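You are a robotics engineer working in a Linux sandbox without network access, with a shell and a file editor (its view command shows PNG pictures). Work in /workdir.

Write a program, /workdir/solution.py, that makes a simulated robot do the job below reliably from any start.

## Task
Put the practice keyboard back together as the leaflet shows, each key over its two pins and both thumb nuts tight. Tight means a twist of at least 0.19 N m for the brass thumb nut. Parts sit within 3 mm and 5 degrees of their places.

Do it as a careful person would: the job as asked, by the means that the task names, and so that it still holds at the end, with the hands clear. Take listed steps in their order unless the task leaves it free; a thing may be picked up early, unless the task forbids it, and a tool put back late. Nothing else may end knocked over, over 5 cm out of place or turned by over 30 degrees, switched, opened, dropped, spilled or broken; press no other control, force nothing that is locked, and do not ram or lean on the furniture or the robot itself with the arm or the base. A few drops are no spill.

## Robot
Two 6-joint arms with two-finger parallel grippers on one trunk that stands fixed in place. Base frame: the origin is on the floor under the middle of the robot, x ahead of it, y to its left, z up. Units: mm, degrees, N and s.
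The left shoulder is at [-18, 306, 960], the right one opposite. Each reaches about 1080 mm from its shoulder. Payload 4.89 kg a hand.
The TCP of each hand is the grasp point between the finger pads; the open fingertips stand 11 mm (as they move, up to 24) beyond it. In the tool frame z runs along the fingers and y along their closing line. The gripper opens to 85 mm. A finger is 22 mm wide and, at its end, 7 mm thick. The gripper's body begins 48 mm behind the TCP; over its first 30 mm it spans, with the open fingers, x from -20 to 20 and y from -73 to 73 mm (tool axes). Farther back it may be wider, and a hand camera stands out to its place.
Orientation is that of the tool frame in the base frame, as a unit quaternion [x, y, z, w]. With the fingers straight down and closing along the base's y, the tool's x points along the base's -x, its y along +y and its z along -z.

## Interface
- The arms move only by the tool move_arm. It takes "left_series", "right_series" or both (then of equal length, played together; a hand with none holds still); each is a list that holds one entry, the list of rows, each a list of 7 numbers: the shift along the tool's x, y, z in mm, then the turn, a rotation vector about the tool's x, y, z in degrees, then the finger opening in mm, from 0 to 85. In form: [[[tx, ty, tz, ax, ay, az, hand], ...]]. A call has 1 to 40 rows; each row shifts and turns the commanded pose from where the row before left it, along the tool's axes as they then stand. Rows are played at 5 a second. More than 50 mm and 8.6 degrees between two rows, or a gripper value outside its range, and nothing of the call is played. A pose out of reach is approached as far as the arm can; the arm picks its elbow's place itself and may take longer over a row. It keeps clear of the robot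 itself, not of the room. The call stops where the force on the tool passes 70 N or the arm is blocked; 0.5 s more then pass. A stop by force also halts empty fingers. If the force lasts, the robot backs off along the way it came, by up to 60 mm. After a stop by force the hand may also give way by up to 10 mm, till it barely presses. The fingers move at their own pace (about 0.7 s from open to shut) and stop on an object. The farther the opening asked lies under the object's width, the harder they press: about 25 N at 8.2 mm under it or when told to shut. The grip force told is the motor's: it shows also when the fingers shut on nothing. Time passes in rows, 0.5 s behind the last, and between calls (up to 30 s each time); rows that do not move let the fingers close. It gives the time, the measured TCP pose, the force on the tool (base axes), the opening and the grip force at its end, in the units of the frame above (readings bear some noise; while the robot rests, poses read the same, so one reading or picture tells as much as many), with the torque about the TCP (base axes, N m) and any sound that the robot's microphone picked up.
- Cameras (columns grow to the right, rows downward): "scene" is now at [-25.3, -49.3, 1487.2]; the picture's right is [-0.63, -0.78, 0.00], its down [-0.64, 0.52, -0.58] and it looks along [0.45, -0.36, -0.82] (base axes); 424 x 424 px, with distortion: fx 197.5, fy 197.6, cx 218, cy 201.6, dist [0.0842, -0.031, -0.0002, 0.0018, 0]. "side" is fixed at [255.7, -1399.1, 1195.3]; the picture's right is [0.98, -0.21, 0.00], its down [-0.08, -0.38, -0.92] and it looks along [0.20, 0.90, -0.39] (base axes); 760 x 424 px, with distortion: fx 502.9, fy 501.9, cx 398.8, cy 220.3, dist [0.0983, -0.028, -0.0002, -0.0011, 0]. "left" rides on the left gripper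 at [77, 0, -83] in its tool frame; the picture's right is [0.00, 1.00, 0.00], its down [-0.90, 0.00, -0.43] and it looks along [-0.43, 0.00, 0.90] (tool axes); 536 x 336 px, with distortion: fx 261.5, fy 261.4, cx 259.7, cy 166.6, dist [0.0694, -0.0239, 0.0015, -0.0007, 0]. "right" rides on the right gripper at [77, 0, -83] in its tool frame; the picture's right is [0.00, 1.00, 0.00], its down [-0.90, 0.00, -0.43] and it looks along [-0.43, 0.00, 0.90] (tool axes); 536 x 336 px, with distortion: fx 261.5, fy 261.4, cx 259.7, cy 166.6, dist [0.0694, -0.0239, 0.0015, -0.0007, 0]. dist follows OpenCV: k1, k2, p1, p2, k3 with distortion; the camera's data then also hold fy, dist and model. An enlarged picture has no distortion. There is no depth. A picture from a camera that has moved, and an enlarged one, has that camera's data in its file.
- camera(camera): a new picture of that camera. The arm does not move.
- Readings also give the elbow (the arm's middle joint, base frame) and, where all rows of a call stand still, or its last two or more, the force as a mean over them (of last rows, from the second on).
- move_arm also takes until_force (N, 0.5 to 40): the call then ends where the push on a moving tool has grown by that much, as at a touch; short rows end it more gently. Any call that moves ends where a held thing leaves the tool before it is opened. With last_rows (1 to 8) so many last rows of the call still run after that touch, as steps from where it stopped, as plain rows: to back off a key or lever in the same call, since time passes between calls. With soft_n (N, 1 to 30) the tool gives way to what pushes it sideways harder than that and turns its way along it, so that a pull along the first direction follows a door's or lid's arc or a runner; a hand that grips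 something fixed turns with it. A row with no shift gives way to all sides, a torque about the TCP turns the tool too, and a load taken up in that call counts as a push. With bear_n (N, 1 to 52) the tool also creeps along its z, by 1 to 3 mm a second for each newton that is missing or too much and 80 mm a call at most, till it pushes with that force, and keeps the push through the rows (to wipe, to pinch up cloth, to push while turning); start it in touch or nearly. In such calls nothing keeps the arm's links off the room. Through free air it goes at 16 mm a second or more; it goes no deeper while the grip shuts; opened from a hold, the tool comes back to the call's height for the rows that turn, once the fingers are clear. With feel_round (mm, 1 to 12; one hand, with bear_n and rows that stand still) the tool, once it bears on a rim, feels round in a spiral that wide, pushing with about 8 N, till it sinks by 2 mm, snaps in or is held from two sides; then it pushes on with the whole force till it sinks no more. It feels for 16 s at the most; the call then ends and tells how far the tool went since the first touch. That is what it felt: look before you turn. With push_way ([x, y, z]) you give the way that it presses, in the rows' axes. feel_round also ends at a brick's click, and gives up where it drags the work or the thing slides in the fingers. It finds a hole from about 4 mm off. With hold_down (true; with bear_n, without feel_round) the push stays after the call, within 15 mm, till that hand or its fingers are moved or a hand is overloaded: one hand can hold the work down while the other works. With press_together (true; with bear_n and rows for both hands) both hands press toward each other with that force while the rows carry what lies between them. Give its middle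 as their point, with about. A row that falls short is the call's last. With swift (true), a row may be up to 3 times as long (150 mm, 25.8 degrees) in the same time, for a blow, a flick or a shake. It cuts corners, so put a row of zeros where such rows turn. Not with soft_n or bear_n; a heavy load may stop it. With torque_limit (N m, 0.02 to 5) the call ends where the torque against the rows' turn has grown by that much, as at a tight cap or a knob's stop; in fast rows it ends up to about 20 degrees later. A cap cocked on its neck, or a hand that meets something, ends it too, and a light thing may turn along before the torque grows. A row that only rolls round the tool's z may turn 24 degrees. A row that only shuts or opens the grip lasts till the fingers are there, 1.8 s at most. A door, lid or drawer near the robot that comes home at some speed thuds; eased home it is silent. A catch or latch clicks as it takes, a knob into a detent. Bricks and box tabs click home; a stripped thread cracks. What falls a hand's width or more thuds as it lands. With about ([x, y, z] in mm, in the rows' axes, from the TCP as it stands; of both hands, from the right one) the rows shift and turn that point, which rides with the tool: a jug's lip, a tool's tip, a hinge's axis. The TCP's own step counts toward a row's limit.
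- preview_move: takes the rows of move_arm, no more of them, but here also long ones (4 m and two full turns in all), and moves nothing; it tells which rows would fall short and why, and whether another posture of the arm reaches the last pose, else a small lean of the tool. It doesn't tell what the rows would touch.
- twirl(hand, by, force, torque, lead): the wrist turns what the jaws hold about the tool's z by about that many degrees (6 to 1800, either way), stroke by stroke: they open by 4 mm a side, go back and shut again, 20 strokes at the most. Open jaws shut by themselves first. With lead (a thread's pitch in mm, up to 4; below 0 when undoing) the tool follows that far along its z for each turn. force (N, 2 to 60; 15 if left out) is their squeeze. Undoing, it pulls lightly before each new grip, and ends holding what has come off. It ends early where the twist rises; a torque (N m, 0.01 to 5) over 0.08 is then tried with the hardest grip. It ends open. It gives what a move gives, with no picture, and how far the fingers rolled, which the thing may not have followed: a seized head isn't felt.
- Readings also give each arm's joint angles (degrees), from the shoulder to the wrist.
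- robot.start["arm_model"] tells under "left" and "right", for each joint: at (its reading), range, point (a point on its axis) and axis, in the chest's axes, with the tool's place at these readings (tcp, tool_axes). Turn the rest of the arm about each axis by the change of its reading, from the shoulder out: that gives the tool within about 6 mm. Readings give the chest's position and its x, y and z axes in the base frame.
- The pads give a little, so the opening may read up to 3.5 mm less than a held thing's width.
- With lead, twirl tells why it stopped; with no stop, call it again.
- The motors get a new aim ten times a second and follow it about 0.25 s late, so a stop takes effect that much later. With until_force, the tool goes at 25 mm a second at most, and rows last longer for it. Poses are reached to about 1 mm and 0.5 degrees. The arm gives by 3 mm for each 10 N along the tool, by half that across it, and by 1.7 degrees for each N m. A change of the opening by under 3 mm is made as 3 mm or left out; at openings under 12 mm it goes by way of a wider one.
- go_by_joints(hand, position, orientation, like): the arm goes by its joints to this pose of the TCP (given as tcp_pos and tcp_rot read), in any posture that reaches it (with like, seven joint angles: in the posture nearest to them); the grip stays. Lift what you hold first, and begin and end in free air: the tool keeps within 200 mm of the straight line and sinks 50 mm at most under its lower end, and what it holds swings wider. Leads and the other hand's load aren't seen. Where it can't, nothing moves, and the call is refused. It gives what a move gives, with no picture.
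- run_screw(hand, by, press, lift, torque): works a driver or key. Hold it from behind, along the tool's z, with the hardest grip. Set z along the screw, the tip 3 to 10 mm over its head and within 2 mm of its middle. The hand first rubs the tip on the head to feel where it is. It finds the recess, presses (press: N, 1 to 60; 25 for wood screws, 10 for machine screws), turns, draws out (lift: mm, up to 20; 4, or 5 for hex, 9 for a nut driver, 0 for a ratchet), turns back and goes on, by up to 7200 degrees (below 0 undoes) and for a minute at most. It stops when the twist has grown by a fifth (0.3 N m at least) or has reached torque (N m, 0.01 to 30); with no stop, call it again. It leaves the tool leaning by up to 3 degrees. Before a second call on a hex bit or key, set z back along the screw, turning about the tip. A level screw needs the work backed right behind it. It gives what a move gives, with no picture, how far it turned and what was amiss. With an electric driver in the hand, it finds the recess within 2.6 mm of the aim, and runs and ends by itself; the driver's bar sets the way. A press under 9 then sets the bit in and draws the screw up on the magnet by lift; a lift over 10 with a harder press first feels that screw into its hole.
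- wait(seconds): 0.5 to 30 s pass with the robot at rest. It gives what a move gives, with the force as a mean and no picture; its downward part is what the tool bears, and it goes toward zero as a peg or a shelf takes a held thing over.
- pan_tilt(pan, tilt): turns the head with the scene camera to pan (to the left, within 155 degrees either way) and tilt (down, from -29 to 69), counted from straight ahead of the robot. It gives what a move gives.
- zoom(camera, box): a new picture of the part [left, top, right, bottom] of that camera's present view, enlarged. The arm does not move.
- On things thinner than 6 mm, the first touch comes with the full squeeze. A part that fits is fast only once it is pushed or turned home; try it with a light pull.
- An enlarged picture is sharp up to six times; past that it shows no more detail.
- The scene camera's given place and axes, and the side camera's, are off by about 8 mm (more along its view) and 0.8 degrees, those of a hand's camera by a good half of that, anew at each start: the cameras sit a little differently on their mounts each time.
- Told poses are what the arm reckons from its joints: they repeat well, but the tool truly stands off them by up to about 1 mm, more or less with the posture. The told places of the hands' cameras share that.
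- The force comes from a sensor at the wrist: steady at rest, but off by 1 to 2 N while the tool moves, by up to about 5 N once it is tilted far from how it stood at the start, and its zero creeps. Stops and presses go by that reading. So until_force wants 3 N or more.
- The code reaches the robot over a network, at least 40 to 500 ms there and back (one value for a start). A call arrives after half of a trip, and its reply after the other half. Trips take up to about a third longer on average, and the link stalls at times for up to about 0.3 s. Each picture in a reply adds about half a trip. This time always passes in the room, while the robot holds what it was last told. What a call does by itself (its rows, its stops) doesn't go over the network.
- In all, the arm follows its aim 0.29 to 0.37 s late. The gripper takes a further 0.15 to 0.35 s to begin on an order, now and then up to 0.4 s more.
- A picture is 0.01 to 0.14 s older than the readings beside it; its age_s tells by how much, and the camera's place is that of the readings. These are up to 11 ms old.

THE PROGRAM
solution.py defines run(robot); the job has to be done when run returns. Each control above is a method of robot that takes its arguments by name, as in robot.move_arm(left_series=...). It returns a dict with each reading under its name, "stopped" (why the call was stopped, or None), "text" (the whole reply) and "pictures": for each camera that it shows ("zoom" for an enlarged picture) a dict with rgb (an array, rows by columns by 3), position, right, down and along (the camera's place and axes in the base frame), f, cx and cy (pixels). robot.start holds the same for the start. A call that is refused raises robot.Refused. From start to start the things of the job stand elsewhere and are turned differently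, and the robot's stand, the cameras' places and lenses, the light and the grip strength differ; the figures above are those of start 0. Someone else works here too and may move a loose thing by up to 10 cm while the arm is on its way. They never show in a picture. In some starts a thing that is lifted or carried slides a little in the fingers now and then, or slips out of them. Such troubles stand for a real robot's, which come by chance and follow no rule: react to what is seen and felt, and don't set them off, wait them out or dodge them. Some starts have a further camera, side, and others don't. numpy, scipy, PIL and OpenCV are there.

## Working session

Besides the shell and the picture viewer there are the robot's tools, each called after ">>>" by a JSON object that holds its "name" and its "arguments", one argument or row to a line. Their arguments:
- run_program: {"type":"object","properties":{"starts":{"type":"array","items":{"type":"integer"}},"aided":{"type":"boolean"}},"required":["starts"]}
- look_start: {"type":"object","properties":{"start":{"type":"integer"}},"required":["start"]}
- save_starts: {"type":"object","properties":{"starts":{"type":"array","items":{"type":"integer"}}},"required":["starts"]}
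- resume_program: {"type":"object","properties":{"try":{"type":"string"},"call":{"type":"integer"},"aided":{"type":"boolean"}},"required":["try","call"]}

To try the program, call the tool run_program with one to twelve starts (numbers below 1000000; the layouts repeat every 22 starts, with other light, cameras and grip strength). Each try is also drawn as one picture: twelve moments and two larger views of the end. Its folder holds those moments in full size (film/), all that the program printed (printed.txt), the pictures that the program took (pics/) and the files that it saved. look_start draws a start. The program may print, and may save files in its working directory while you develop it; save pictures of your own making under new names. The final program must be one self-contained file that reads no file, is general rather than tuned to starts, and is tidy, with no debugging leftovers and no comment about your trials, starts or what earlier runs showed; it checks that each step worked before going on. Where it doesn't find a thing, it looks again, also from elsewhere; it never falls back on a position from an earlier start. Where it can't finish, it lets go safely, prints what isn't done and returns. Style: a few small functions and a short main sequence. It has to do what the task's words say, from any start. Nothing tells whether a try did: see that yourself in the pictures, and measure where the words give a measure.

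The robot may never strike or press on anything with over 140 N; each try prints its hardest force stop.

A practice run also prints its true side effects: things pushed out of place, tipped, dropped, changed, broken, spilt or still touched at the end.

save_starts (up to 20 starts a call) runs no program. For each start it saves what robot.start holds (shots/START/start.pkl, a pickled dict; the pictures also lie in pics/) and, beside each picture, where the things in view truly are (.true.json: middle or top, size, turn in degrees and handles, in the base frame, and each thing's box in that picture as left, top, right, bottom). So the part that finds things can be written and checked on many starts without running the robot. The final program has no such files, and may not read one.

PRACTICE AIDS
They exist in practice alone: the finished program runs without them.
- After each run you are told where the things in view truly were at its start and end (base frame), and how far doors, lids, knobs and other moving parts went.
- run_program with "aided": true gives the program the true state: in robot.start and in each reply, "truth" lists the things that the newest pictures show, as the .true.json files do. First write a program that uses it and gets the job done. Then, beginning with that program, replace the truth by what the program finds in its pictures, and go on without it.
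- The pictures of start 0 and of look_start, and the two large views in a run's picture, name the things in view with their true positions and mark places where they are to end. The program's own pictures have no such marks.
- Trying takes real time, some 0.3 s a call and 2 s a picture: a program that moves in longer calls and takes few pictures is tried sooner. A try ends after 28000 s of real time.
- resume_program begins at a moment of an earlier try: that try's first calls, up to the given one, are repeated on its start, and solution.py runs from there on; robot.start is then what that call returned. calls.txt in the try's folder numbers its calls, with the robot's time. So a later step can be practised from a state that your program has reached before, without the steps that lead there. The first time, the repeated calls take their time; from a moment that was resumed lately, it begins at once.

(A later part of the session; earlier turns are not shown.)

```bash
cd /workdir && sed -n 1020,1475p solution.py
```

```text
def close_views(bench, arm, thing, base):
    """Enlarged pictures of a thing from its two sides, with as much as fits in of the base that it lies on."""
    around = np.vstack([part.corners + offset for part in (thing, base) for offset in corners([(-15, 15, -15, 15, 0, 0)])])
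    target, along = (2 * thing.middle + base.middle) / 3, unit(thing.pose[:3, 1] * (1, 1, 0))
    return [view for tilt in (-24, 24)
            for view in view_from(bench, arm, target, 270, heading(target - arm.base), along * tilt, points=around)]


def calibrate(bench, arm):
    """Learns how the hand's camera sits on its mount, from six views of the key frame."""
    frame = Thing(FRAME, bench.frame)
    yaw, views = heading(frame.middle - arm.base), []
    for far in (290, 340):
        for spin, pitch, roll, aside in ((-75, 0, 0, 0), (0, -25, 0, -110), (0, 22, 0, 0),
                                         (0, 0, -20, 110), (0, 0, 20, -110), (75, 0, 0, 0)):
            tilt = apply(turn(z=yaw), (roll, pitch, 0))
            views += view_from(bench, arm, frame.middle, far, yaw + spin, tilt, aside, frame.corners)
        pose, agreeing = solve_mount(arm.mount, solve_mount(arm.mount, bench.frame, views)[0], views)
        if agreeing >= max(5, 0.7 * len(views)):
            bench.frame, arm.calibrated = pose, True
            return


def take_stock(bench, views, least=FAINT):
    """Forgets the loose parts that the views should show and don't, and searches them for missing ones."""
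    for thing in list(bench.loose):
        near = [view for view in nearest_views(views, thing.middle) if view.shows(thing.corners).all()]
        if near and fit(thing, near, (1, 1, 1, 0.3, 0.3, 0.3), bench.things(but=thing), searches=0)[0] < 0.4:
            bench.loose.remove(thing)
    bench.loose += discover(bench.missing(), views, bench.mat, bench.things(), bench.furniture()[2], least)


def search_near(bench, point):
    """Takes stock round a point, leaving faint matches out. Gives the pictures."""
    u, v, _ = apply(inv(bench.mat), point)
    views = wide_views(bench, [(u - 80, v - 40), (u, v + 40), (u + 80, v - 40)], bench.seeing(), far=300)
    take_stock(bench, views, FAIR)
    return views


def look_over(bench):
    """Finds the mat, the key frame, the leaflet and the parts, and calibrates the cameras of the arms that are near."""
    bench.mat = at_height(spot_mat(View(bench.robot.start['pictures']['scene'])), MAT_HEIGHT)
    for _ in range(3):
        views = survey(bench, bench.arms)
        for arm in bench.arms[::-1]:
            frame = spot_frame(views, bench.mat)[1]
            if frame and any(view.mount is arm.mount for view in views):
                bench.frame = bench.frame if bench.seeing() else frame.pose
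                calibrate(bench, arm)
        views = [view for view in views if any(view.mount is arm.mount for arm in bench.seeing())]
        support, mat = best(fit(Thing(MAT, bench.mat @ shift(u, v)), views, (12, 12, 0.5, 0.05, 0.05, 1), searches=4)
                            for u in (0, -25, 25, -50, 50) for v in (0, -25, 25))
        if support > 0.5:
            bench.mat = shift(*mat.pose[:3, 3]) @ turn(z=heading(mat.pose[:3, 0]))
            support, leaflet = spot_leaflet(views, bench.mat)
            bench.leaflet = leaflet if support > 0.5 else None
            return take_stock(bench, views)
    raise Trouble('the mat with the key frame was not found')


def choose(bench, shape):
    """Of the loose parts of a shape: one that lies on the key frame, or else the easiest to take."""
    def ease(part):
        room = [part.gap(other) for other in bench.things(but=part)]
        return room[0] < 20 and part.middle[2] > bench.frame[2, 3] + 18 or room[0] < 0, part.pose[2, 2] * 50 + min(25, *room)
    return max((part for part in bench.loose if part.shape is shape), key=ease, default=None)


def inspect(bench, thing):
    """A close look at a loose part. Gives a score and what is really there, which may be another white key."""
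    views = close_views(bench, arm_for(bench, thing.middle, bench.seeing()), thing, thing)
    others, patch = bench.things(but=thing), shift(*thing.middle) @ turn(z=heading(thing.pose[:3, 1]) - 90)
    scored = [rated(thing, views, (3, 3, 3, 2, 4, 2), others)] + readings(patch, [thing.shape], ROLLS, views, bench.mat, others)
    if thing.shape in KEYS and best(scored)[0] < 0.95:
        scored += readings(patch, KEYS[len(bench.seated) - 1:], ROLLS, views, bench.mat, others)
    score, seen = best(scored)
    return best(scored)


def locate(bench, shape):
    """Finds a loose part of that shape. Where one is missing, it is sought nearby and then everywhere."""
    last_seen = bench.frame[:3, 3]
    for _ in range(4):
        if shape in bench.missing():
            views = search_near(bench, last_seen)
            if shape in bench.missing():
                take_stock(bench, views + survey(bench, bench.seeing()))
        thing = choose(bench, shape)
        if not thing:
            break
        (score, seen), last_seen = inspect(bench, thing), thing.middle
        bench.loose.remove(thing)
        if score > 0.55:
            bench.loose = [Thing(shape, part.pose) if part.shape is seen.shape else part for part in bench.loose] + [seen]
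            if seen.shape is shape:
                return seen
    raise Trouble(f'the {shape.name} was not found')


def see_frame(bench, views, hiding=()):
    """Follows the key frame, which slides easily, by its own edges and those of the parts on it."""
    others = bench.things()[1:] + list(hiding)

    def fit_at(x):
        return fit(Thing(bench.built, bench.frame @ shift(x)), views, (3, 3, 0.7, 0.15, 0.15, 1), others)

    support, seen = fit_at(0)
    if support < 0.47 or support < 0.62 and any(fit_at(x)[0] > support + 0.05 for x in (-24, -14, 14, 24)):
        raise Trouble('the keyboard is not where it was')
    bench.frame = seen.pose


def seek_frame(bench):
    """Finds the key frame again, from far enough to see all of it even if it has been moved."""
    level = shift(*bench.frame[:2, 3], bench.mat[2, 3] + 3) @ turn(z=heading(bench.frame[:3, 0]))
    (u, v, _), arm = apply(inv(bench.mat), level[:3, 3]), arm_at_frame(bench)
    views, scored = wide_views(bench, [(u - 50, v - 30), (u + 50, v - 30)], [arm]), []
    hiding = [Thing(arm.held.shape, view.tool @ arm.held.pose) for view in views if arm.held]
    near, far = range(-12, 13, 12), range(-108, 109, 18)
    for steps, yaws, enough in ((near, (0,), 0.57), (far, (0,), 0.52), (far, (-12, 12, -24, 24), 0.42)):
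        scored += [fit(Thing(bench.built, level @ shift(x, y) @ turn(z=yaw)), views, (8, 8, 1, 0.15, 0.15, 4), hiding, 2)
                   for x in steps for y in steps for yaw in yaws]
        support, seen = best(scored)
        if support > enough:
            bench.frame = seen.pose
            return


def overhang(thing, view):
    """From 0 to 1: how much the colour just inside a white key's near end differs from that a little farther in."""
    if thing.shape.colour != 'white':
        return 0.0
    ends = [(box[:2].mean(), y, box[5]) for box in thing.shape.boxes for y in box[2:4]
            if abs(y - thing.shape.middle[1]) == thing.shape.size[1] / 2]
    end = np.array(min(ends, key=lambda point: norm(apply(thing.pose, point) - view.pose[:3, 3])))
    pair = apply(thing.pose, end - np.sign(end[1]) * np.array([(0, 1, 0), (0, 5, 0)]))
    outer, inner = view.colours(view.project(pair)) + 30
    return np.interp(abs(np.log(outer / inner)).max(), (0.1, 0.3), (0, 1))


def see_held(arm, view):
    """Finds how the part lies in the fingers, where it may have slid or swung."""
    gripped, tips = Thing(arm.held.shape, arm.pose @ arm.held.pose), arm.pose @ shift(z=tip_reach(arm.width) - 4)

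    def doubt(seen):
        risen = (apply(seen.pose @ inv(gripped.pose), tips[:3, 3]) - tips[:3, 3])[2]
        moved = abs(seen.corners - gripped.corners).max()
        return 0.15 * overhang(seen, view) + 0.04 * np.log1p(moved) + 0.05 * max(0.0, risen - 1)

    scored = [fit(gripped, [view], (0.7, 0.3, 0.1, 0.2, 0.3, 0.5))]
    swings, slack = (0, -4, 4, -9, 9, -15, 15), (0.7, 3, 1.5, 2, 0.3, 0.5)
    if gripped.shape is NUT:  # too small for one picture to tell its height and tilt
        swings, slack = (0,), (0.7, 3, 0.05, 0.1, 0.1, 0.1)
    for swing, slide in itertools.product(swings, (0, -8, 8, -16, 16)):
        guess = Thing(gripped.shape, tips @ turn(y=swing) @ inv(tips) @ gripped.pose @ shift(y=slide))
        scored.append(fit(guess, [view], slack))
    score, thing = best((support - doubt(seen), seen) for support, seen in scored)
    if score < 0.3:
        raise Trouble(f'the {thing.shape.name} does not show clearly in the fingers')
    return thing


# ---------------------------------------------------------------- handling parts

def settle(arm, goal):
    """Corrects the aim for what the arm stands off it, on the way to a goal nearby."""
    return arm.aim @ inv(arm.pose) @ goal


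def feel_to(arm, *poses, force=5, step=2):
    """Moves gently until the hand is there or touches something."""
    stopped = arm.move(poses, step=step, until_force=force)
    if stopped and 'force' not in stopped:
        raise Trouble(f'the {arm.name} arm was {stopped}')


def close_on(arm, goal, grip, shape):
    """Brings the open fingers round a part and shuts them."""
    feel_to(arm, settle(arm, goal), step=3)
    if norm((arm.pose - goal)[:3, 3]) > 3.5:
        arm.barred.append(goal)
        raise Trouble(f'the fingers met something on their way to the {shape.name}')
    arm.go(arm.aim, opening=0)
    if abs(arm.width - grip.width) > 3.5:
        raise Trouble(f'the fingers missed the {shape.name}')
    arm.held = Thing(shape, grip.held)


def let_go(arm, play):
    arm.held = None
    arm.move([arm.aim], opening=arm.width + play, rest=2)


def pick(bench, thing, plan):
    arm, part, grip, play = plan
    travel(bench, arm, part.pose @ grip.pose, grip.span + play)
    arm.go(shift(z=45) @ part.pose @ grip.pose, rest=2)
    view = arm.look()
    support, seen = fit(part, [view], (1.5, 1.5, 0.7, 0.3, 0.3, 0.7), bench.things(but=thing))
    if support < 0.4:
        raise Trouble(f'the {thing.shape.name} is no longer where it was')
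    arm.go(shift(z=25) @ seen.pose @ grip.pose, rest=1)
    close_on(arm, seen.pose @ grip.pose, grip, thing.shape)
    bench.loose.remove(thing)
    rise(arm, step=20)


def put_down(bench, arm, roll):
    """Lays the held part on a free place of the mat."""
    part = plan_put_down(bench, arm, roll)
    goal = part.pose @ inv(arm.held.pose)
    travel(bench, arm, goal)
    feel_to(arm, settle(arm, goal), force=4, step=4)
    let_go(arm, 10)
    bench.loose.append(part)
    rise(arm, step=20)


def turn_over(bench, arm, roll):
    """The other hand takes the held part by an end, rolls it upright and hands it back."""
    helper, shape = bench.other(arm), arm.held.shape
    before, after, hold, regrip = plan_turn_over(bench, arm, roll)
    travel(bench, arm, before @ inv(arm.held.pose))
    arm.go(before @ inv(arm.held.pose), rest=2)
    taking = see_held(arm, arm.look()).pose @ hold.pose
    cruise(helper, taking @ shift(z=-BACK_OFF), hold.width + 18)
    helper.go(taking @ shift(z=-BACK_OFF), taking @ shift(z=-30), step=25, rest=2)
    close_on(helper, taking, hold, shape)
    let_go(arm, 16)
    arm.go(shift(*after[:3, 2] * 70) @ arm.aim, step=20)
    helper.go(*helper.route(helper.aim, after @ hold.pose), rest=2)
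    taking = helper.pose @ hold.held @ regrip.pose
    arm.go(*arm.route(arm.aim, taking @ shift(z=-70)), taking @ shift(z=-25), opening=regrip.width + 18, rest=2)
    close_on(arm, taking, regrip, shape)
    let_go(helper, 16)
    helper.go(helper.aim @ shift(z=-BACK_OFF), step=25)


def drag(bench, thing, arm, start, end):
    travel(bench, arm, end, 0)
    arm.go(shift(z=30) @ end, shift(z=12) @ start, step=20, rest=2)
    feel_to(arm, settle(arm, shift(z=-4) @ start), force=3, step=1)
    arm.go(end @ inv(start) @ arm.aim, step=4, bear_n=4, push_way=(-arm.aim[2, :3]).tolist())
    rise(arm, step=20)
    bench.loose.remove(thing)
    search_near(bench, thing.middle)


def lay_ready(bench, thing):
    """Lays a part that is too far off, hemmed in or not upright where it can be taken to its seat.
    If it can't be lifted, a part that is in the way is moved instead, or else it is drawn nearer."""
    neighbours = sorted((other for other in bench.loose if other is not thing and other.gap(thing) < 20), key=thing.gap)
    for part in [thing] + neighbours:
        plan = plan_lift(bench, part)
        if plan:
            arm, roll = plan.arm, roll_of(part.pose)
            pick(bench, part, plan)
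            if roll and part.shape in (NUT, RAIL):
                return put_down(bench, arm, roll * 0.55)
            if roll:
                turn_over(bench, arm, roll)
            return put_down(bench, arm, 0)
    plan = plan_drag(bench, thing)
    if not plan:
        bench.lift_bars()
        raise Trouble(f'the fingers cannot get at the {thing.shape.name}')
    return drag(bench, thing, *plan)


def recover(bench):
    """After a mishap: takes the hands clear, finds the key frame again, lays down what a hand still holds,
    and looks at what lies where it happened."""
    place = min((arm.pose[:3, 3] for arm in bench.arms), key=lambda point: point[2])
    for arm in sorted(bench.arms, key=lambda arm: (arm.held is not None, -arm.pose[2, 2])):
        other = bench.other(arm)
        arm.move([arm.aim], rest=3)
        if arm.opening == 0 and (arm.width < 4 or other.held or not arm.held):
            let_go(arm, 8)
        if not arm.held and norm((arm.pose - other.pose)[:3, 3]) < 200:
            arm.go(arm.aim @ shift(z=-BACK_OFF), step=15)
        rise(arm, step=10)
    seek_frame(bench)
    for arm in bench.arms:
        if arm.held:
            put_down(bench, arm, roll_of(arm.pose @ arm.held.pose))
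    search_near(bench, place)


def persist(bench, step, *details):
    """Repeats a step until it is done, recovering from mishaps. Tells whether it got done."""
    troubled = False
    bench.lift_bars()
    for _ in range(14):
        try:
            if troubled:
                recover(bench)
            troubled = False
            if step(bench, *details):
                return True
        except (Trouble, bench.robot.Refused) as trouble:
            print(f'Mishap: {trouble}.')
            troubled = True
    return False


# ---------------------------------------------------------------- assembling

def line_up(bench, arm, over):
    """Steers the held part to a pose over the frame, until a picture of both shows it there."""
    allowed = np.array((0.35, 0.35, 1.5) if arm.held.shape is NUT else (0.6, 0.8, 2.0))
    for attempt in range(8):
        view = arm.look()
        part = see_held(arm, view)
        see_frame(bench, [view], [part])
        goal = min(twins(Thing(part.shape, bench.frame @ over)), key=lambda twin: angle(twin[:3, 0], part.pose[:3, 0]))
        miss = apply(inv(goal), part.corners) - part.shape.corners
        if (abs(miss) < allowed * max(1.0, attempt / 2.5)).all():
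            return
        square = (np.ptp(miss, axis=0) < allowed * 1.2).all()
        step = shift(*goal[:3, :3] @ -(miss.min(0) + miss.max(0)) / 2) if square else goal @ inv(part.pose)
        arm.go(step @ arm.aim, step=12, rest=2)
    raise Trouble(f'the {arm.held.shape.name} could not be lined up')


def lower_on(bench, arm, seat, way, drop):
    """Lowers the held part over its pins. Where it meets something, it goes back up and tries a little aside."""
    height = way[0][2] + 4
    for x, y in ((0, 0), (0, 0), (0.5, 0), (-0.5, 0), (0, 0.7), (0, -0.7)):
        line_up(bench, arm, shift(x, y, height) @ seat)
        over, low_enough = arm.aim, arm.pose[2, 3] - height + max(drop + 1.5, min(7.5, way[0][2] / 2))
        feel_to(arm, *(shift(*bench.frame[:3, :3] @ (point - height * UP)) @ over for point in way + [drop * UP]))
        if arm.pose[2, 3] > low_enough and arm.held.shape is NUT:
            arm.move([arm.aim], rest=2, bear_n=4, feel_round=4)
        if arm.pose[2, 3] < low_enough:
            return
        arm.go(shift(z=3) @ over, step=8, rest=2)
    raise Trouble(f'the {arm.held.shape.name} does not go over its pins')


def is_bare(pose, views):
    """Whether the white keys show where a black key's cap should hide them. A bare slot is as dark as the key."""
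    view = max(views, key=lambda view: abs(unit(apply(inv(pose), view.pose[:3, 3]))[0]))
    spots = [[(x, y, z) for y in (-20, -5, 10, 25)] for x, z in ((-3.2, 31), (3.2, 31), (-13, 20), (13, 20))]
    light = view.colours(view.project(apply(pose, spots + [[(x, -42, 20) for x in (-9, -5, 5, 9)]]))).mean(2)
    return np.median(light[:2].max(0) / light[2:].max(0)) > 0.7


def is_seated(bench, shape, seat):
    """Looks whether a part lies on its seat, and if so counts it to the keyboard."""
    views = close_views(bench, arm_at_frame(bench), Thing(shape, bench.frame @ seat), Thing(FRAME, bench.frame))
    see_frame(bench, views)
    support, seen = best(fit(Thing(shape, bench.frame @ shift(z=z) @ seat), views, (1, 1, 3, 2, 1, 0.5), bench.keyboard(), 2)
                         for z in (0, 6))
    off = inv(bench.frame @ seat) @ seen.pose
    miss = apply(off, shape.corners) - shape.corners
    if (support < 0.5 or norm(miss[:, :2].mean(0)) > 3 or abs(miss[:, 2]).max() > 5
            or shape is BLACK and is_bare(bench.frame @ seat, views)):
        return False
    bench.add_seated(Thing(shape, seat @ from_six(to_six(off) * (1, 1, 0, 0, 0, 1))))
    return True


def carry_to_seat(bench, thing, seat, way, plan, goal, drop):
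    pick(bench, thing, plan)
    travel(bench, plan.arm, goal)
    lower_on(bench, plan.arm, seat, way, drop)
    let_go(plan.arm, 4)
    rise(plan.arm, step=20)


def assemble(bench, shape, seat, way):
    """Does the next thing that a step of the leaflet needs. Tells whether its part is seated."""
    middle = apply(bench.frame @ seat, shape.middle)
    there = [thing for thing in bench.loose if thing.shape is shape and norm((thing.middle - middle)[:2]) < 15]
    if (there or shape in bench.missing()) and is_seated(bench, shape, seat):
        bench.loose = [thing for thing in bench.loose if thing not in there]
        return True
    thing = locate(bench, shape)
    plan = not roll_of(thing.pose) and plan_transfer(bench, thing, seat)
    if plan:
        carry_to_seat(bench, thing, seat, way, *plan)
    else:
        lay_ready(bench, thing)
    return False


def surround(bench, nut):
    """Brings the open fingers of an arm round a nut on its stud. Gives that arm."""
    thing, grip = Thing(NUT, bench.frame @ nut.pose), cheapest_first(top_grips(NUT))[0][0]
    arm = arm_for(bench, thing.middle, bench.seeing())
    part = way_in(arm, thing, grip, 14, bench.furniture(), 1.5)
    if not part:
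        bench.lift_bars()
        raise Trouble('the fingers cannot get at the thumb nut')
    travel(bench, arm, part.pose @ grip.pose, grip.width + 14)
    arm.go(shift(z=15) @ part.pose @ grip.pose, step=10, rest=2)
    view, on_frame = arm.look(), inv(bench.frame) @ part.pose
    see_frame(bench, [view])
    support, seen = fit(Thing(NUT, bench.frame @ on_frame), [view], (0.3, 0.3, 0.7, 0.05, 0.05, 0.05))
    if support < 0.35:
        raise Trouble('the thumb nut does not show on its stud')
    feel_to(arm, settle(arm, seen.pose @ grip.pose), step=3)
    return arm


def greatest_twist(arm):
    """Turns a nut on in small steps, till it resists firmly or the pads slide. Gives the greatest twist that it took."""
    arm.go(arm.aim @ turn(z=-30))
    zero = np.mean([arm.robot.wait(seconds=0.5)[arm.name + '_moment'][2] for _ in range(4)])
    arm.go(arm.aim, opening=0)
    twists, greatest = [0.0], 0.0
    for _ in range(30):
        arm.go(arm.aim @ turn(z=2))
        twists.append(arm.reply[arm.name + '_moment'][2] - zero)
        greatest = max(greatest, np.mean(twists[-2:]), twists[-1] - 0.03)
        if greatest > FIRM or greatest > TIGHT > twists[-1]:
            break
    let_go(arm, 12)
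    return greatest


def tighten(bench, nut):
    """Gives a nut a round of strokes and counts its turns. Tells whether it has run down its thread and is tight."""
    arm, per_degree = surround(bench, nut), THREAD_PITCH / 360
    stopped = arm.twirl(by=min(800, round((nut.pose[2, 3] - THREAD_END) / per_degree) + 100), lead=THREAD_PITCH, torque=FIRM)
    height = nut.pose[2, 3] - abs(arm.reply['fingers rolled']) * per_degree
    nut.pose = at_height(nut.pose, max(height, THREAD_END))
    if height > THREAD_END + 1.5 * ('torque' in (stopped or '')):
        return False
    twist = greatest_twist(surround(bench, nut))
    print(f'A thumb nut took a twist of {twist:.2f} N m.')
    return twist > TIGHT


def withdraw(bench):
    """Lays down what a hand still holds and takes both hands clear of the work."""
    if any(arm.opening == 0 for arm in bench.arms):
        with suppress(Trouble, bench.robot.Refused):
            recover(bench)
    for arm in bench.arms:
        with suppress(Trouble, bench.robot.Refused):
            park(arm)


def run(robot):
    bench, nuts = Bench(robot), [Thing(NUT, start) for start in THREAD_STARTS]
    try:
        look_over(bench)
        if all(persist(bench, assemble, *step) for step in STEPS):
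            nuts = [nut for nut in nuts if not persist(bench, tighten, nut)]
    except (Trouble, robot.Refused) as trouble:
        print(f'Stopped: {trouble}.')
    withdraw(bench)
    left = [f'seating the {shape.name}' for shape, _, _ in STEPS[len(bench.seated):]] + ['tightening a thumb nut'] * len(nuts)
    print(f'Not done: {", ".join(left)}.' if left else 'The keyboard is together and both thumb nuts are tight.')
```

```bash
cd /workdir && cat tools/final.py; cat tools/sub.py; grep -n "score, seen = best(scored)" -A4 src/*.py; for n in 374 676 881 894 1093 1474; do sed -n "$((n-1)),$((n+1))p" solution.py; echo ---; done; python -m pyflakes solution.py 2>&1 | head
```

```text
import glob,re
# builds the finished solution.py: src without the development lines
s=''.join(open(f).read() for f in sorted(glob.glob('/workdir/src/*.py')) if 'x_dev' not in f)
s=''.join(l for l in s.splitlines(True) if not re.search(r'^\s*LOG\(|# DEV|grip\.about =|thing\.score =',l))
s=s.replace("DEV.get('tries', 14)","14").replace('dev_bench','Bench').rstrip()+'\n'
assert 'DEV' not in s and 'LOG' not in s
compile(s,'solution.py','exec');open('/workdir/solution.py','w').write(s)
def sub(f,a,b):
    f='/workdir/src/'+f+'.py';s=open(f).read();assert s.count(a)==1,(f,a,s.count(a));open(f,'w').write(s.replace(a,b))
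def put(f,name,text):
    """replace a top-level def/class (or a method when name starts with spaces)"""
    import re
    f='/workdir/src/'+f+'.py';s=open(f).read();ind=len(name)-len(name.lstrip())
    i=s.index('\n'+name)+1;m=re.compile(r'\n\n+(?= {0,%d}\S)|\n*\Z'%ind if ind else r'\n\n\n(?=\S)|\n*\Z').search(s,i)
    open(f,'w').write(s[:i]+text.strip('\n')+s[m.start():])
src/h_look.py:150:    score, seen = best(scored)
src/h_look.py-151-    LOG('close', round(score, 2), seen.shape.name, to_six(inv(thing.pose) @ seen.pose), 'at', apply(inv(bench.mat), seen.middle).round(), roll_of(seen.pose), keep=views, things=[seen])
src/h_look.py-152-    return best(scored)
src/h_look.py-153-
src/h_look.py-154-
        beyond = shift(*unit((self.base - goal[:3, 3]) * (1, 1, 0)) * 10 - 3 * UP) @ goal
        text = self.robot.preview_move(**{self.name + '_series': [self.rows([self.aim, *self.way_to(goal), beyond])]})['text']
        if 'fall short' in text and 'other arm' not in text:
---
    for shape, roll, yaw, (lift, tilt) in itertools.product(shapes, rolls, (0, 180), rests):
        slack = np.array([7, 9, 7, 7, 10, 3] if lift else [7, 9, 4, 3, 10, 2.5] if beyond > -20 else [6, 8, 1.5, 0.5, 1.5, 2.5])
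        if not (yaw and shape in (STRIP, RAIL, NUT) or roll == 180 and shape in (RAIL, NUT)):
---
        options = [(cost + abs(grip.pose[1, 3]) / 3 + (14 - play) / 2 + norm(thing.middle - arm.base) / 200, arm, grip, play)
                   for cost, grip in top_grips(thing.shape, (-45, -38, -30, -15, 0, 15, 30, 38, 45), roll_of(thing.pose), skews)
                   for arm in bench.seeing() for play in (14, 7) if grip.span + play <= WIDE_OPEN]
---
    around = bench.furniture() + bench.things(but=thing)
    spots = apply(thing.pose, [(box[:2].mean(), y, thing.shape.middle[2]) for y in np.linspace(box[2] + 3, box[3] - 3, 15)[1:-1]])
    outward = heading(thing.middle - arm.base)
---
    others, patch = bench.things(but=thing), shift(*thing.middle) @ turn(z=heading(thing.pose[:3, 1]) - 90)
    scored = [rated(thing, views, (3, 3, 3, 2, 4, 2), others)] + readings(patch, [thing.shape], ROLLS, views, bench.mat, others)
    if thing.shape in KEYS and best(scored)[0] < 0.95:
---
    withdraw(bench)
    left = [f'seating the {shape.name}' for shape, _, _ in STEPS[len(bench.seated):]] + ['tightening a thumb nut'] * len(nuts)
    print(f'Not done: {", ".join(left)}.' if left else 'The keyboard is together and both thumb nuts are tight.')
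---
python3.13: No module named pyflakes
```

```bash
cd /workdir && sed -n 330,690p solution.py
```

```text
        return span, angle(z, -across), roll, np.array([wrist, inner]) * mirror + self.base

    def reaches(self, pose):
        span, bend, roll, _ = self.posture(pose)
        barred = any(norm((pose - goal)[:2, 3]) < 40 and norm(to_six(inv(goal) @ pose)[3:]) < 20 for goal in self.barred)
        return 135 < span < 808 and 25 < bend < 155 and abs(roll) < 171 and not barred

    def raised(self, pose):
        """The pose, lifted till the hand and what it holds are over everything on the mat."""
        points = np.vstack([corners(hand_boxes(0))] + ([self.held.corners] if self.held else []))
        return shift(z=max(0.0, CRUISE - apply(pose, points)[:, 2].min())) @ pose

    def drawn_out(self, pose):
        """The pose, shifted till the hand is far enough from the shoulder to turn freely."""
        out = (self.posture(pose)[3][0] - self.base) * (1, 1, 0)
        return shift(*unit(out) * max(0.0, 350 - norm(out))) @ pose

    def route(self, start, goal):
        """Poses from the start to the goal, round the shoulder and within the wrist's roll."""
        poses = [start]
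        swing = np.cross(start[:3, 2], goal[:3, 2])
        swing = unit(swing) * angle(start[:3, 2], goal[:3, 2])
        rolls = self.posture(start)[2], self.posture(goal)[2]
        ends = start[:3, 3] - self.base, goal[:3, 3] - self.base
        nearest = min(norm(ends[0][:2]), norm(ends[1][:2]), 380)
        for t in np.linspace(0, 1, 13)[1:-1]:
            place = (1 - t) * ends[0] + t * ends[1]
            place[:2] *= max(1.0, nearest / norm(place[:2]))
            pose = turn(*swing * t) @ start
            pose[:3, 3] = place + self.base
            missing = (1 - t) * rolls[0] + t * rolls[1] - self.posture(pose)[2]
            poses.append(pose @ turn(z=-self.side * missing))
        return poses + [goal]

    def way_to(self, goal):
        """Poses toward the goal that stay over everything on the mat."""
        return [self.raised(pose) for pose in self.route(self.drawn_out(self.aim), self.drawn_out(goal)) + [goal]]

    def rows(self, poses):
        return [[*to_six(inv(a) @ b).round(4).tolist(), self.opening] for a, b in zip(poses, poses[1:])]

    def has_way(self, goal):
        """Asks the robot whether the arm gets to the goal and a little beyond it, once the other arm is out of the way."""
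        beyond = shift(*unit((self.base - goal[:3, 3]) * (1, 1, 0)) * 10 - 3 * UP) @ goal
        text = self.robot.preview_move(**{self.name + '_series': [self.rows([self.aim, *self.way_to(goal), beyond])]})['text']
        if 'fall short' in text and 'other arm' not in text:
            self.barred.append(goal)
        return self.reaches(goal)

    def move(self, poses, opening=None, step=40.0, rest=0, **options):
        """Goes through the poses in even rows. Tells why it was stopped, if it was."""
        self.opening = self.opening if opening is None else float(np.clip(opening, 0, WIDE_OPEN))
        poses = [self.aim] + list(poses)
        legs = [to_six(inv(a) @ b) for a, b in zip(poses, poses[1:])]
        marks = np.cumsum([0] + [max(norm(leg[:3]) / step, norm(leg[3:]) / 8, 1e-6) for leg in legs])
        stops = []
        for at in np.interp(np.linspace(0, marks[-1], int(np.ceil(marks[-1])) + 1), marks, range(len(marks))):
            k = min(int(at), len(legs) - 1)
            stops.append(poses[k] @ from_six(legs[k] * (at - k)))
        stops += stops[-1:] * rest
        rows = self.rows(stops)
        for first in range(0, len(rows), 40):
            self.read(self.robot.move_arm(**{self.name + '_series': [rows[first:first + 40]]}, **options))
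            self.aim = self.pose.copy() if 'bear_n' in options else stops[min(first + 40, len(rows))]
            stalled = norm((self.aim - self.pose)[:3, 3]) > 10 and not self.reply['stopped']
            if stalled or 'out of reach' in self.reply['text']:
                self.aim = self.pose.copy()
                self.barred.append(poses[-1])
                raise OutOfReach(f'the {self.name} arm fell short of its goal')
            if self.reply['stopped']:
                self.aim = self.pose.copy()
                if "row's line" in self.reply['stopped']:
                    self.aim[:3, :3] = min(stops, key=lambda stop: norm((stop - self.pose)[:3, 3]))[:3, :3]
                break
        return self.reply['stopped']

    def go(self, *poses, **options):
        """A move through free air."""
        stopped = self.move(poses, **options)
        if stopped:
            raise Trouble(f'the {self.name} arm was {stopped}')

    def twirl(self, **options):
        self.read(self.robot.twirl(hand=self.name, **options))
        self.aim, self.opening = self.pose.copy(), self.width
        return self.reply['stopped']

    def look(self, points=None):
        """A picture of the whole view, or enlarged round the given points."""
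        size = np.array(self.lens['rgb'].shape[1::-1])
        low, high = np.zeros(2), size
        if points is not None:
            local = apply(inv(self.pose @ CAMERA @ self.mount), points)
            pixels = local[:, :2] / np.maximum(local[:, 2:], 1.0) * self.lens['f'] + [self.lens['cx'], self.lens['cy']]
            low = np.clip(pixels.min(0) - 12, 0, size - 40)
            high = np.clip(pixels.max(0) + 12, low + 40, size)
        reply = self.robot.zoom(camera=self.name, box=[int(v) for v in (*low, *high)])
        return View(reply['pictures']['zoom'], self)


# ---------------------------------------------------------------- finding the mat

def blueness(rgb):
    return (rgb[..., 2] - rgb[..., 0]) / (rgb[..., 2] + rgb[..., 0] + 20)


def ground_grid(pose, half_x, half_y, step):
    x, y = np.meshgrid(np.arange(-half_x, half_x + step, step), np.arange(-half_y, half_y + step, step))
    return apply(pose, np.stack([x, y, 0 * x], -1))


def spot_mat(view):
    """The mat is the rectangle that is blue inside and has wood round it. Its y points away from the robot."""
    eye, gaze = view.pose[:3, 3], view.pose[:3, 2]
    middle = eye + gaze * (MAT_HEIGHT - eye[2]) / gaze[2]
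    best = (-np.inf, None)
    for yaw in np.arange(-180, 0, 2.0) + heading(middle):
        grid = ground_grid(shift(*middle) @ turn(z=yaw), 900, 650, 10)
        rgb = view.colours(view.project(grid))
        blue = blueness(rgb)
        vote = ((blue > -0.08) & (blue < 0.3) & (rgb.min(2) > 40)) - 1.0 * (blue < -0.15)
        sums = [cv2.boxFilter(vote, -1, tuple(int(side / 10) + rim for side in MAT.size[:2]), normalize=False)
                for rim in (-10, 0, 10)]
        score = (sums[1] - 0.7 * sums[0]) - (sums[2] - sums[1])
        score[norm(grid - middle, axis=2) > 350] = -np.inf
        if score.max() > best[0]:
            best = (score.max(), shift(*grid.reshape(-1, 3)[score.argmax()]) @ turn(z=yaw))
    return best[1]


# ---------------------------------------------------------------- fitting shapes to pictures

def in_sight(thing, points, view, others):
    """Which of a thing's own points the view shows."""
    eye, world = view.pose[:3, 3], apply(thing.pose, points)
    seen = view.shows(world) & ~blocked(points, apply(inv(thing.pose), eye), thing.shape.boxes, -0.1)
    for other in others:
        if seen.any() and norm(other.middle - thing.middle) < (max(other.shape.size) + max(thing.shape.size)) * 0.6:
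            back = inv(other.pose)
            seen[seen] = ~blocked(apply(back, world[seen]), apply(back, eye), other.shape.boxes, 0.5)
    return seen


def edge_profiles(thing, view, others, reach):
    """For each edge sample in sight: the contrast along a line across it, that line's step in mm,
    a pixel's size there, and how the sample moves along the line as the thing moves about its middle."""
    edges, eye = thing.shape.edges, apply(inv(thing.pose), view.pose[:3, 3])
    facing = np.einsum('nkj,nj->nk', edges[:, 2:], unit(eye - edges[:, 0]))
    edges = edges[(facing.max(1) > 0) & (abs(facing.min(1) - 0.06) > 0.06)]
    edges = edges[in_sight(thing, edges[:, 0], view, others)]
    if not len(edges):
        return None
    points, ray = edges[:, 0], edges[:, 0] - eye
    across = unit(np.cross(edges[:, 1], ray))
    pixels, ahead, aside = (view.project(apply(thing.pose, points + d)) for d in (0, edges[:, 1], across))
    along = unit(ahead - pixels)
    normal = along[:, ::-1] * [1, -1]
    per_mm = ((aside - pixels) * normal).sum(1)
    step = np.maximum(reach / 24, 0.4 / abs(per_mm))
    line = pixels[:, None] + np.arange(-24, 25)[:, None] * (normal * (step * per_mm)[:, None])[:, None]
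    rgb = view.colours(line[:, None] + np.array([-1.3, 0, 1.3])[:, None, None] * along[:, None, None]).mean(1)
    slope = norm(ndimage.gaussian_filter1d(np.sqrt(rgb + 15), 1.3, axis=1, order=1), axis=2)
    contrast = slope / np.minimum(step * abs(per_mm), 1.0)[:, None]
    lever = np.radians(np.cross(points - thing.shape.middle, across))
    return contrast, step, 1 / abs(per_mm), np.hstack([across, lever])


def edge_peaks(contrast, step):
    """The places (mm) and weights (0 to 1) of the clearest edges on each line."""
    left, mid, right = contrast[:, :-2], contrast[:, 1:-1], contrast[:, 2:]
    height = mid * ((mid > left) & (mid >= right))
    best = np.argsort(-height, axis=1)[:, :5]
    left, mid, right, height = (np.take_along_axis(a, best, 1) for a in (left, mid, right, height))
    places = best - 23 + 0.5 * (left - right) / np.minimum(left - 2 * mid + right, -1e-6)
    return places.clip(-24, 24) * step[:, None], height ** 2 / (height ** 2 + 0.4 ** 2)


def coarse_step(places, weights, pixel, motion, slack):
    """The move within the slack that lays most samples on edges, by a narrowing random search."""
    draw, moves = np.random.default_rng(0), np.zeros((1, 6))
    squares = np.float32(np.arange(-60, 61) / 3 - places.T.copy()[..., None]) ** 2
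    for blur, spread in ((2.0, 0.6), (1.5, 0.3), (1.0, 0.15), (0.7, 0.07)):
        width = np.float32(np.maximum(blur, 0.7 * pixel))[:, None]
        gain = np.exp((np.float32(np.log(weights.T + 1e-6))[..., None] - squares * (0.5 / width ** 2)).max(0))
        tries = moves[draw.integers(len(moves), size=700)] + draw.normal(size=(700, 6)) * slack * spread
        tries = np.vstack([moves, tries])
        index = (np.float32(motion) @ np.float32(3 * tries.T) + 60.5).clip(0, 120).astype(np.int32)
        score = gain.take(index + 121 * np.arange(len(gain))[:, None]).mean(0) - 0.01 * ((tries / slack) ** 2).sum(1)
        moves = tries[np.argsort(-score)[:25]]
    return moves[0]


def fine_step(places, weights, pixel, motion, slack, gone):
    """The least-squares move onto the nearest edges, and the share of samples that then lie on one."""
    move = np.zeros(6)
    for blur in (1.0, 0.7, 0.5, 0.35, 0.25, 0.25):
        width = np.maximum(blur, 0.6 * pixel)
        share = weights * np.exp(-0.5 * ((places - (motion @ move)[:, None]) / width[:, None]) ** 2)
        share /= share.sum(1, keepdims=True) + 0.15
        trust = share / (0.5 + pixel[:, None]) ** 2 * 4
        move = np.linalg.solve(motion.T * trust.sum(1) @ motion + np.diag(slack ** -2.0),
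                               motion.T @ (trust * places).sum(1) - gone * slack ** -2.0)
    miss = (places - (motion @ move)[:, None]) / np.maximum(0.5, 0.8 * pixel)[:, None]
    return move, (weights * np.exp(-0.5 * miss ** 2)).max(1).sum() / (len(miss) + 5)


def fit(thing, views, slack, others=(), searches=1):
    """Moves a copy of the thing onto its edges in the views, by about the slack (mm and degrees, in
    its own axes). Gives the share of its edges that were found, and the copy."""
    slack, centre = np.array(slack, float), shift(*thing.shape.middle)
    fitted, support = Thing(thing.shape, thing.pose), 0.0
    for coarse in [True] * searches + [False] * 2:
        reach = min(20.0, 2.2 * slack[:3].max()) if coarse else 2.5
        found = [p for p in (edge_profiles(fitted, view, others, reach) for view in views) if p]
        if not found:
            return 0.0, fitted
        contrast, step, pixel, motion = (np.concatenate(column) for column in zip(*found))
        places, weights = edge_peaks(contrast, step)
        if coarse:
            move = coarse_step(places, weights, pixel, motion, slack)
        else:
            gone = to_six(inv(thing.pose @ centre) @ fitted.pose @ centre)
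            move, support = fine_step(places, weights, pixel, motion, slack, gone)
        fitted.pose = fitted.pose @ centre @ from_six(move) @ inv(centre)
    return support, fitted


def best(scored):
    return max(scored, key=lambda pair: pair[0], default=(0.0, None))


def solve_mount(mount, frame, views):
    """Corrects a camera's mount in place so that its views agree on the frame's pose.
    Gives that pose and how many of the views agree."""
    fits = [best(fit(Thing(FRAME, frame @ shift(x, y)), [view], (9, 9, 6, 1, 1, 2), searches=2)
                 for x in (-14, 0, 14) for y in (-14, 0, 14)) for view in views]
    pixels = [(view, view.project(seen.corners)) for view, (support, seen) in zip(views, fits) if support > 0.55]
    level = shift(*frame[:3, 3]) @ turn(z=heading(frame[:3, 0]))

    def misses(x):
        mount[:] = from_six(x[:6])
        points = apply(level @ from_six(x[6:]), FRAME.corners)
        rows = [(view.project(points) - seen).ravel() * 300 / view.f for view, seen in pixels]
        return np.concatenate([x[:3] / 5, x[3:6] / 0.5, x[9:11] / 0.5] + rows)

    solution = least_squares(misses, np.zeros(12), loss='soft_l1', f_scale=0.5).x
    return level @ from_six(solution[6:]), (misses(solution)[8:].reshape(-1, 48).std(1) < 0.8).sum()


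# ---------------------------------------------------------------- finding things

HUES = {'red': 0, 'orange': 32, 'yellow': 56, 'green': 130, 'teal': 180, 'blue': 228, 'purple': 290}
ROLLS = (0, 90, -90, 180)
LIFTS = (0, 22, 48, 68)  # a part may lie on the mat, on another part, on the keys or on the rail
CLEAR, FAIR, FAINT = 0.85, 0.65, 0.45  # scores of a match


def has_colour(rgb, colour):
    """Tells the kit's colours in a picture that is balanced on the mat."""
    red, yellow = (np.log((rgb[..., k] + 5) / (rgb[..., k + 1] + 5)) for k in (0, 1))
    light = rgb.max(-1)
    return {'white': (light > 130) & (abs(red) < 0.11) & (abs(yellow) < 0.2),
            'black': (light < 60) & (abs(red) < 0.2) & (yellow > -0.12) | (light < 25),
            'brown': (red > 0.22) & (red < 1.0) & (red > yellow - 0.03),
            'green': (red < -0.3) & (yellow > 0.15),
            'brass': (yellow > 0.7) & (yellow > 3 * red) & (light > 50),
            'red': (red > 0.7) & (yellow < 0.35)}[colour]


def colour_votes(views, grid, colour):
    """For each point of the grid, the share of the views in which it has that colour."""
    votes, count = np.zeros((2, *grid.shape[:2]), np.float32)
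    for view in views:
        shown = view.shows(grid.reshape(-1, 3)).reshape(votes.shape)
        rgb = view.colours(view.project(grid))
        mat = rgb[shown & (blueness(rgb) > 0.01) & (rgb.min(2) > 40) & (rgb.max(2) < 220)]
        if len(mat) > 300:
            balanced = rgb / np.percentile(mat, 60, axis=0) * (100, 125, 150)
            balanced[rgb.min(2) > 215] = 255
            votes += shown & has_colour(balanced, colour)
            count += shown
    return votes / np.maximum(count, 1)


def patches(votes, grid, width, length, apart=0.7):
    """Level poses of the rectangles of that size that the votes fill best."""
    step = norm(grid[0, 1] - grid[0, 0])
    x, y = np.meshgrid(*[np.arange(-int(length * 0.65 / step) - 4, int(length * 0.65 / step) + 5) * step] * 2)
    yaws, scores = np.arange(0, 180, 4.0), []
    for c, s in zip(np.cos(np.radians(yaws)), np.sin(np.radians(yaws))):
        out = np.maximum(abs(c * x + s * y) - width / 2, abs(c * y - s * x) - length / 2)
        inside, rim = out < 0, (out > 2) & (out < 10)
        scores.append(cv2.filter2D(votes, -1, inside / inside.sum() - 0.7 * rim / rim.sum()))
    fill, yaws = np.max(scores, 0), yaws[np.argmax(scores, 0)] + heading(grid[0, 1] - grid[0, 0])
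    while fill.max() > 0.12:
        at = np.unravel_index(fill.argmax(), fill.shape)
        pose = shift(*grid[at]) @ turn(z=yaws[at])
        yield pose
        fill[(abs(apply(inv(pose), grid)[..., :2]) < (width / 2 + 5, length * apart)).all(2)] = 0


def marks_match(thing, views, others):
    """From -1 to 1: whether the holes and dots that should be in sight are there."""
    total, count = 0.0, 0.5
    for view, (point, beside, face, colour) in itertools.product(views, thing.shape.marks):
        pair = np.array([point, beside], float)
        facing = unit(apply(inv(thing.pose), view.pose[:3, 3]) - point)[2] * face
        if facing > 0.25 and in_sight(thing, pair, view, others).all():
            spot, plain = view.colours(view.project(apply(thing.pose, pair))) + 10
            r, g, b = spot / plain
            tint = np.array([r - (g + b) / 2, 0.866 * (g - b)])
            if colour == 'hole':
                match = np.clip((0.8 - g) * 5, -1, 1) * min(1.0, plain.max() / 80)
            else:
                off = (heading(tint) - HUES[colour] + 180) % 360 - 180
                match = 2 * np.exp(-(off / 22) ** 2) * min(1.0, norm(tint) / 0.1) - 1
            total, count = total + match * facing, count + facing
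    return total / count


def nearest_views(views, point):
    return sorted((view for view in views if view.shows(point[None])), key=lambda v: norm(v.pose[:3, 3] - point))[:4]


def rated(guess, views, slack, others):
    """A fit with a score by its edges and marks, of about 1 for a clear match."""
    support, thing = fit(guess, views, slack, others, searches=2)
    return support + 0.3 * marks_match(thing, views, others) - 0.04 * (thing.pose[2, 2] < 0.5), thing


def perch(patch, length, others):
    """How far a long part on that patch of ground is lifted and tilted by the things under it."""
    points = np.array([(0, y, z) for y in np.linspace(-0.4, 0.4, 41) * length for z in range(0, 80, 2)])
    solid = np.min([other.distance(apply(patch, points)) for other in others], 0) < 0
    _, y, z = points[solid | (points[:, 2] == 0)].T
    return min((((z - np.tan(np.radians(tilt)) * y).max(), tilt) for tilt in sorted(range(-42, 43, 3), key=abs)),
               key=lambda rest: rest[0])


def readings(patch, shapes, rolls, views, mat, others):
    """Each of the shapes fitted to a patch in each way that it may lie: on the pins' tips, or between them."""
    found, views = [], nearest_views(views, patch[:3, 3])
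    beyond = (abs(apply(inv(mat), patch[:3, 3])[:2]) - MAT.size[:2] / 2).max()
    patch = at_height(patch, mat[2, 3] - np.interp(beyond, (-5, 15), (0, MAT.size[2] - 2)))
    rests = {perch(patch, shapes[0].size[1], [other for other in others if other.shape is not but]) for but in (None, PINS)}
    for shape, roll, yaw, (lift, tilt) in itertools.product(shapes, rolls, (0, 180), rests):
        slack = np.array([7, 9, 7, 7, 10, 3] if lift else [7, 9, 4, 3, 10, 2.5] if beyond > -20 else [6, 8, 1.5, 0.5, 1.5, 2.5])
        if not (yaw and shape in (STRIP, RAIL, NUT) or roll == 180 and shape in (RAIL, NUT)):
            middle = patch @ shift(z=lift + shape.size[0 if roll % 180 else 2] / 2) @ turn(x=tilt)
            guess = Thing(shape, middle @ turn(z=yaw) @ turn(y=roll) @ shift(*-shape.middle))
            found.append(rated(guess, views, slack[[2, 1, 0, 5, 4, 3]] if roll % 180 else slack, others))
    return found


def discover(shapes, views, mat, known, leaflet, least):
    """Finds as many of the wanted parts as the views show, apart from the known things: first the clear,
    upright ones, then those that lie otherwise or on top of something, and last faint ones, down to the least score."""
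    found = []
    for colour, length in sorted({(shape.colour, shape.size[1]) for shape in shapes}, reverse=True):
        alike = [shape for shape in shapes if (shape.colour, shape.size[1]) == (colour, length)]
        width, _, height = alike[0].size
```

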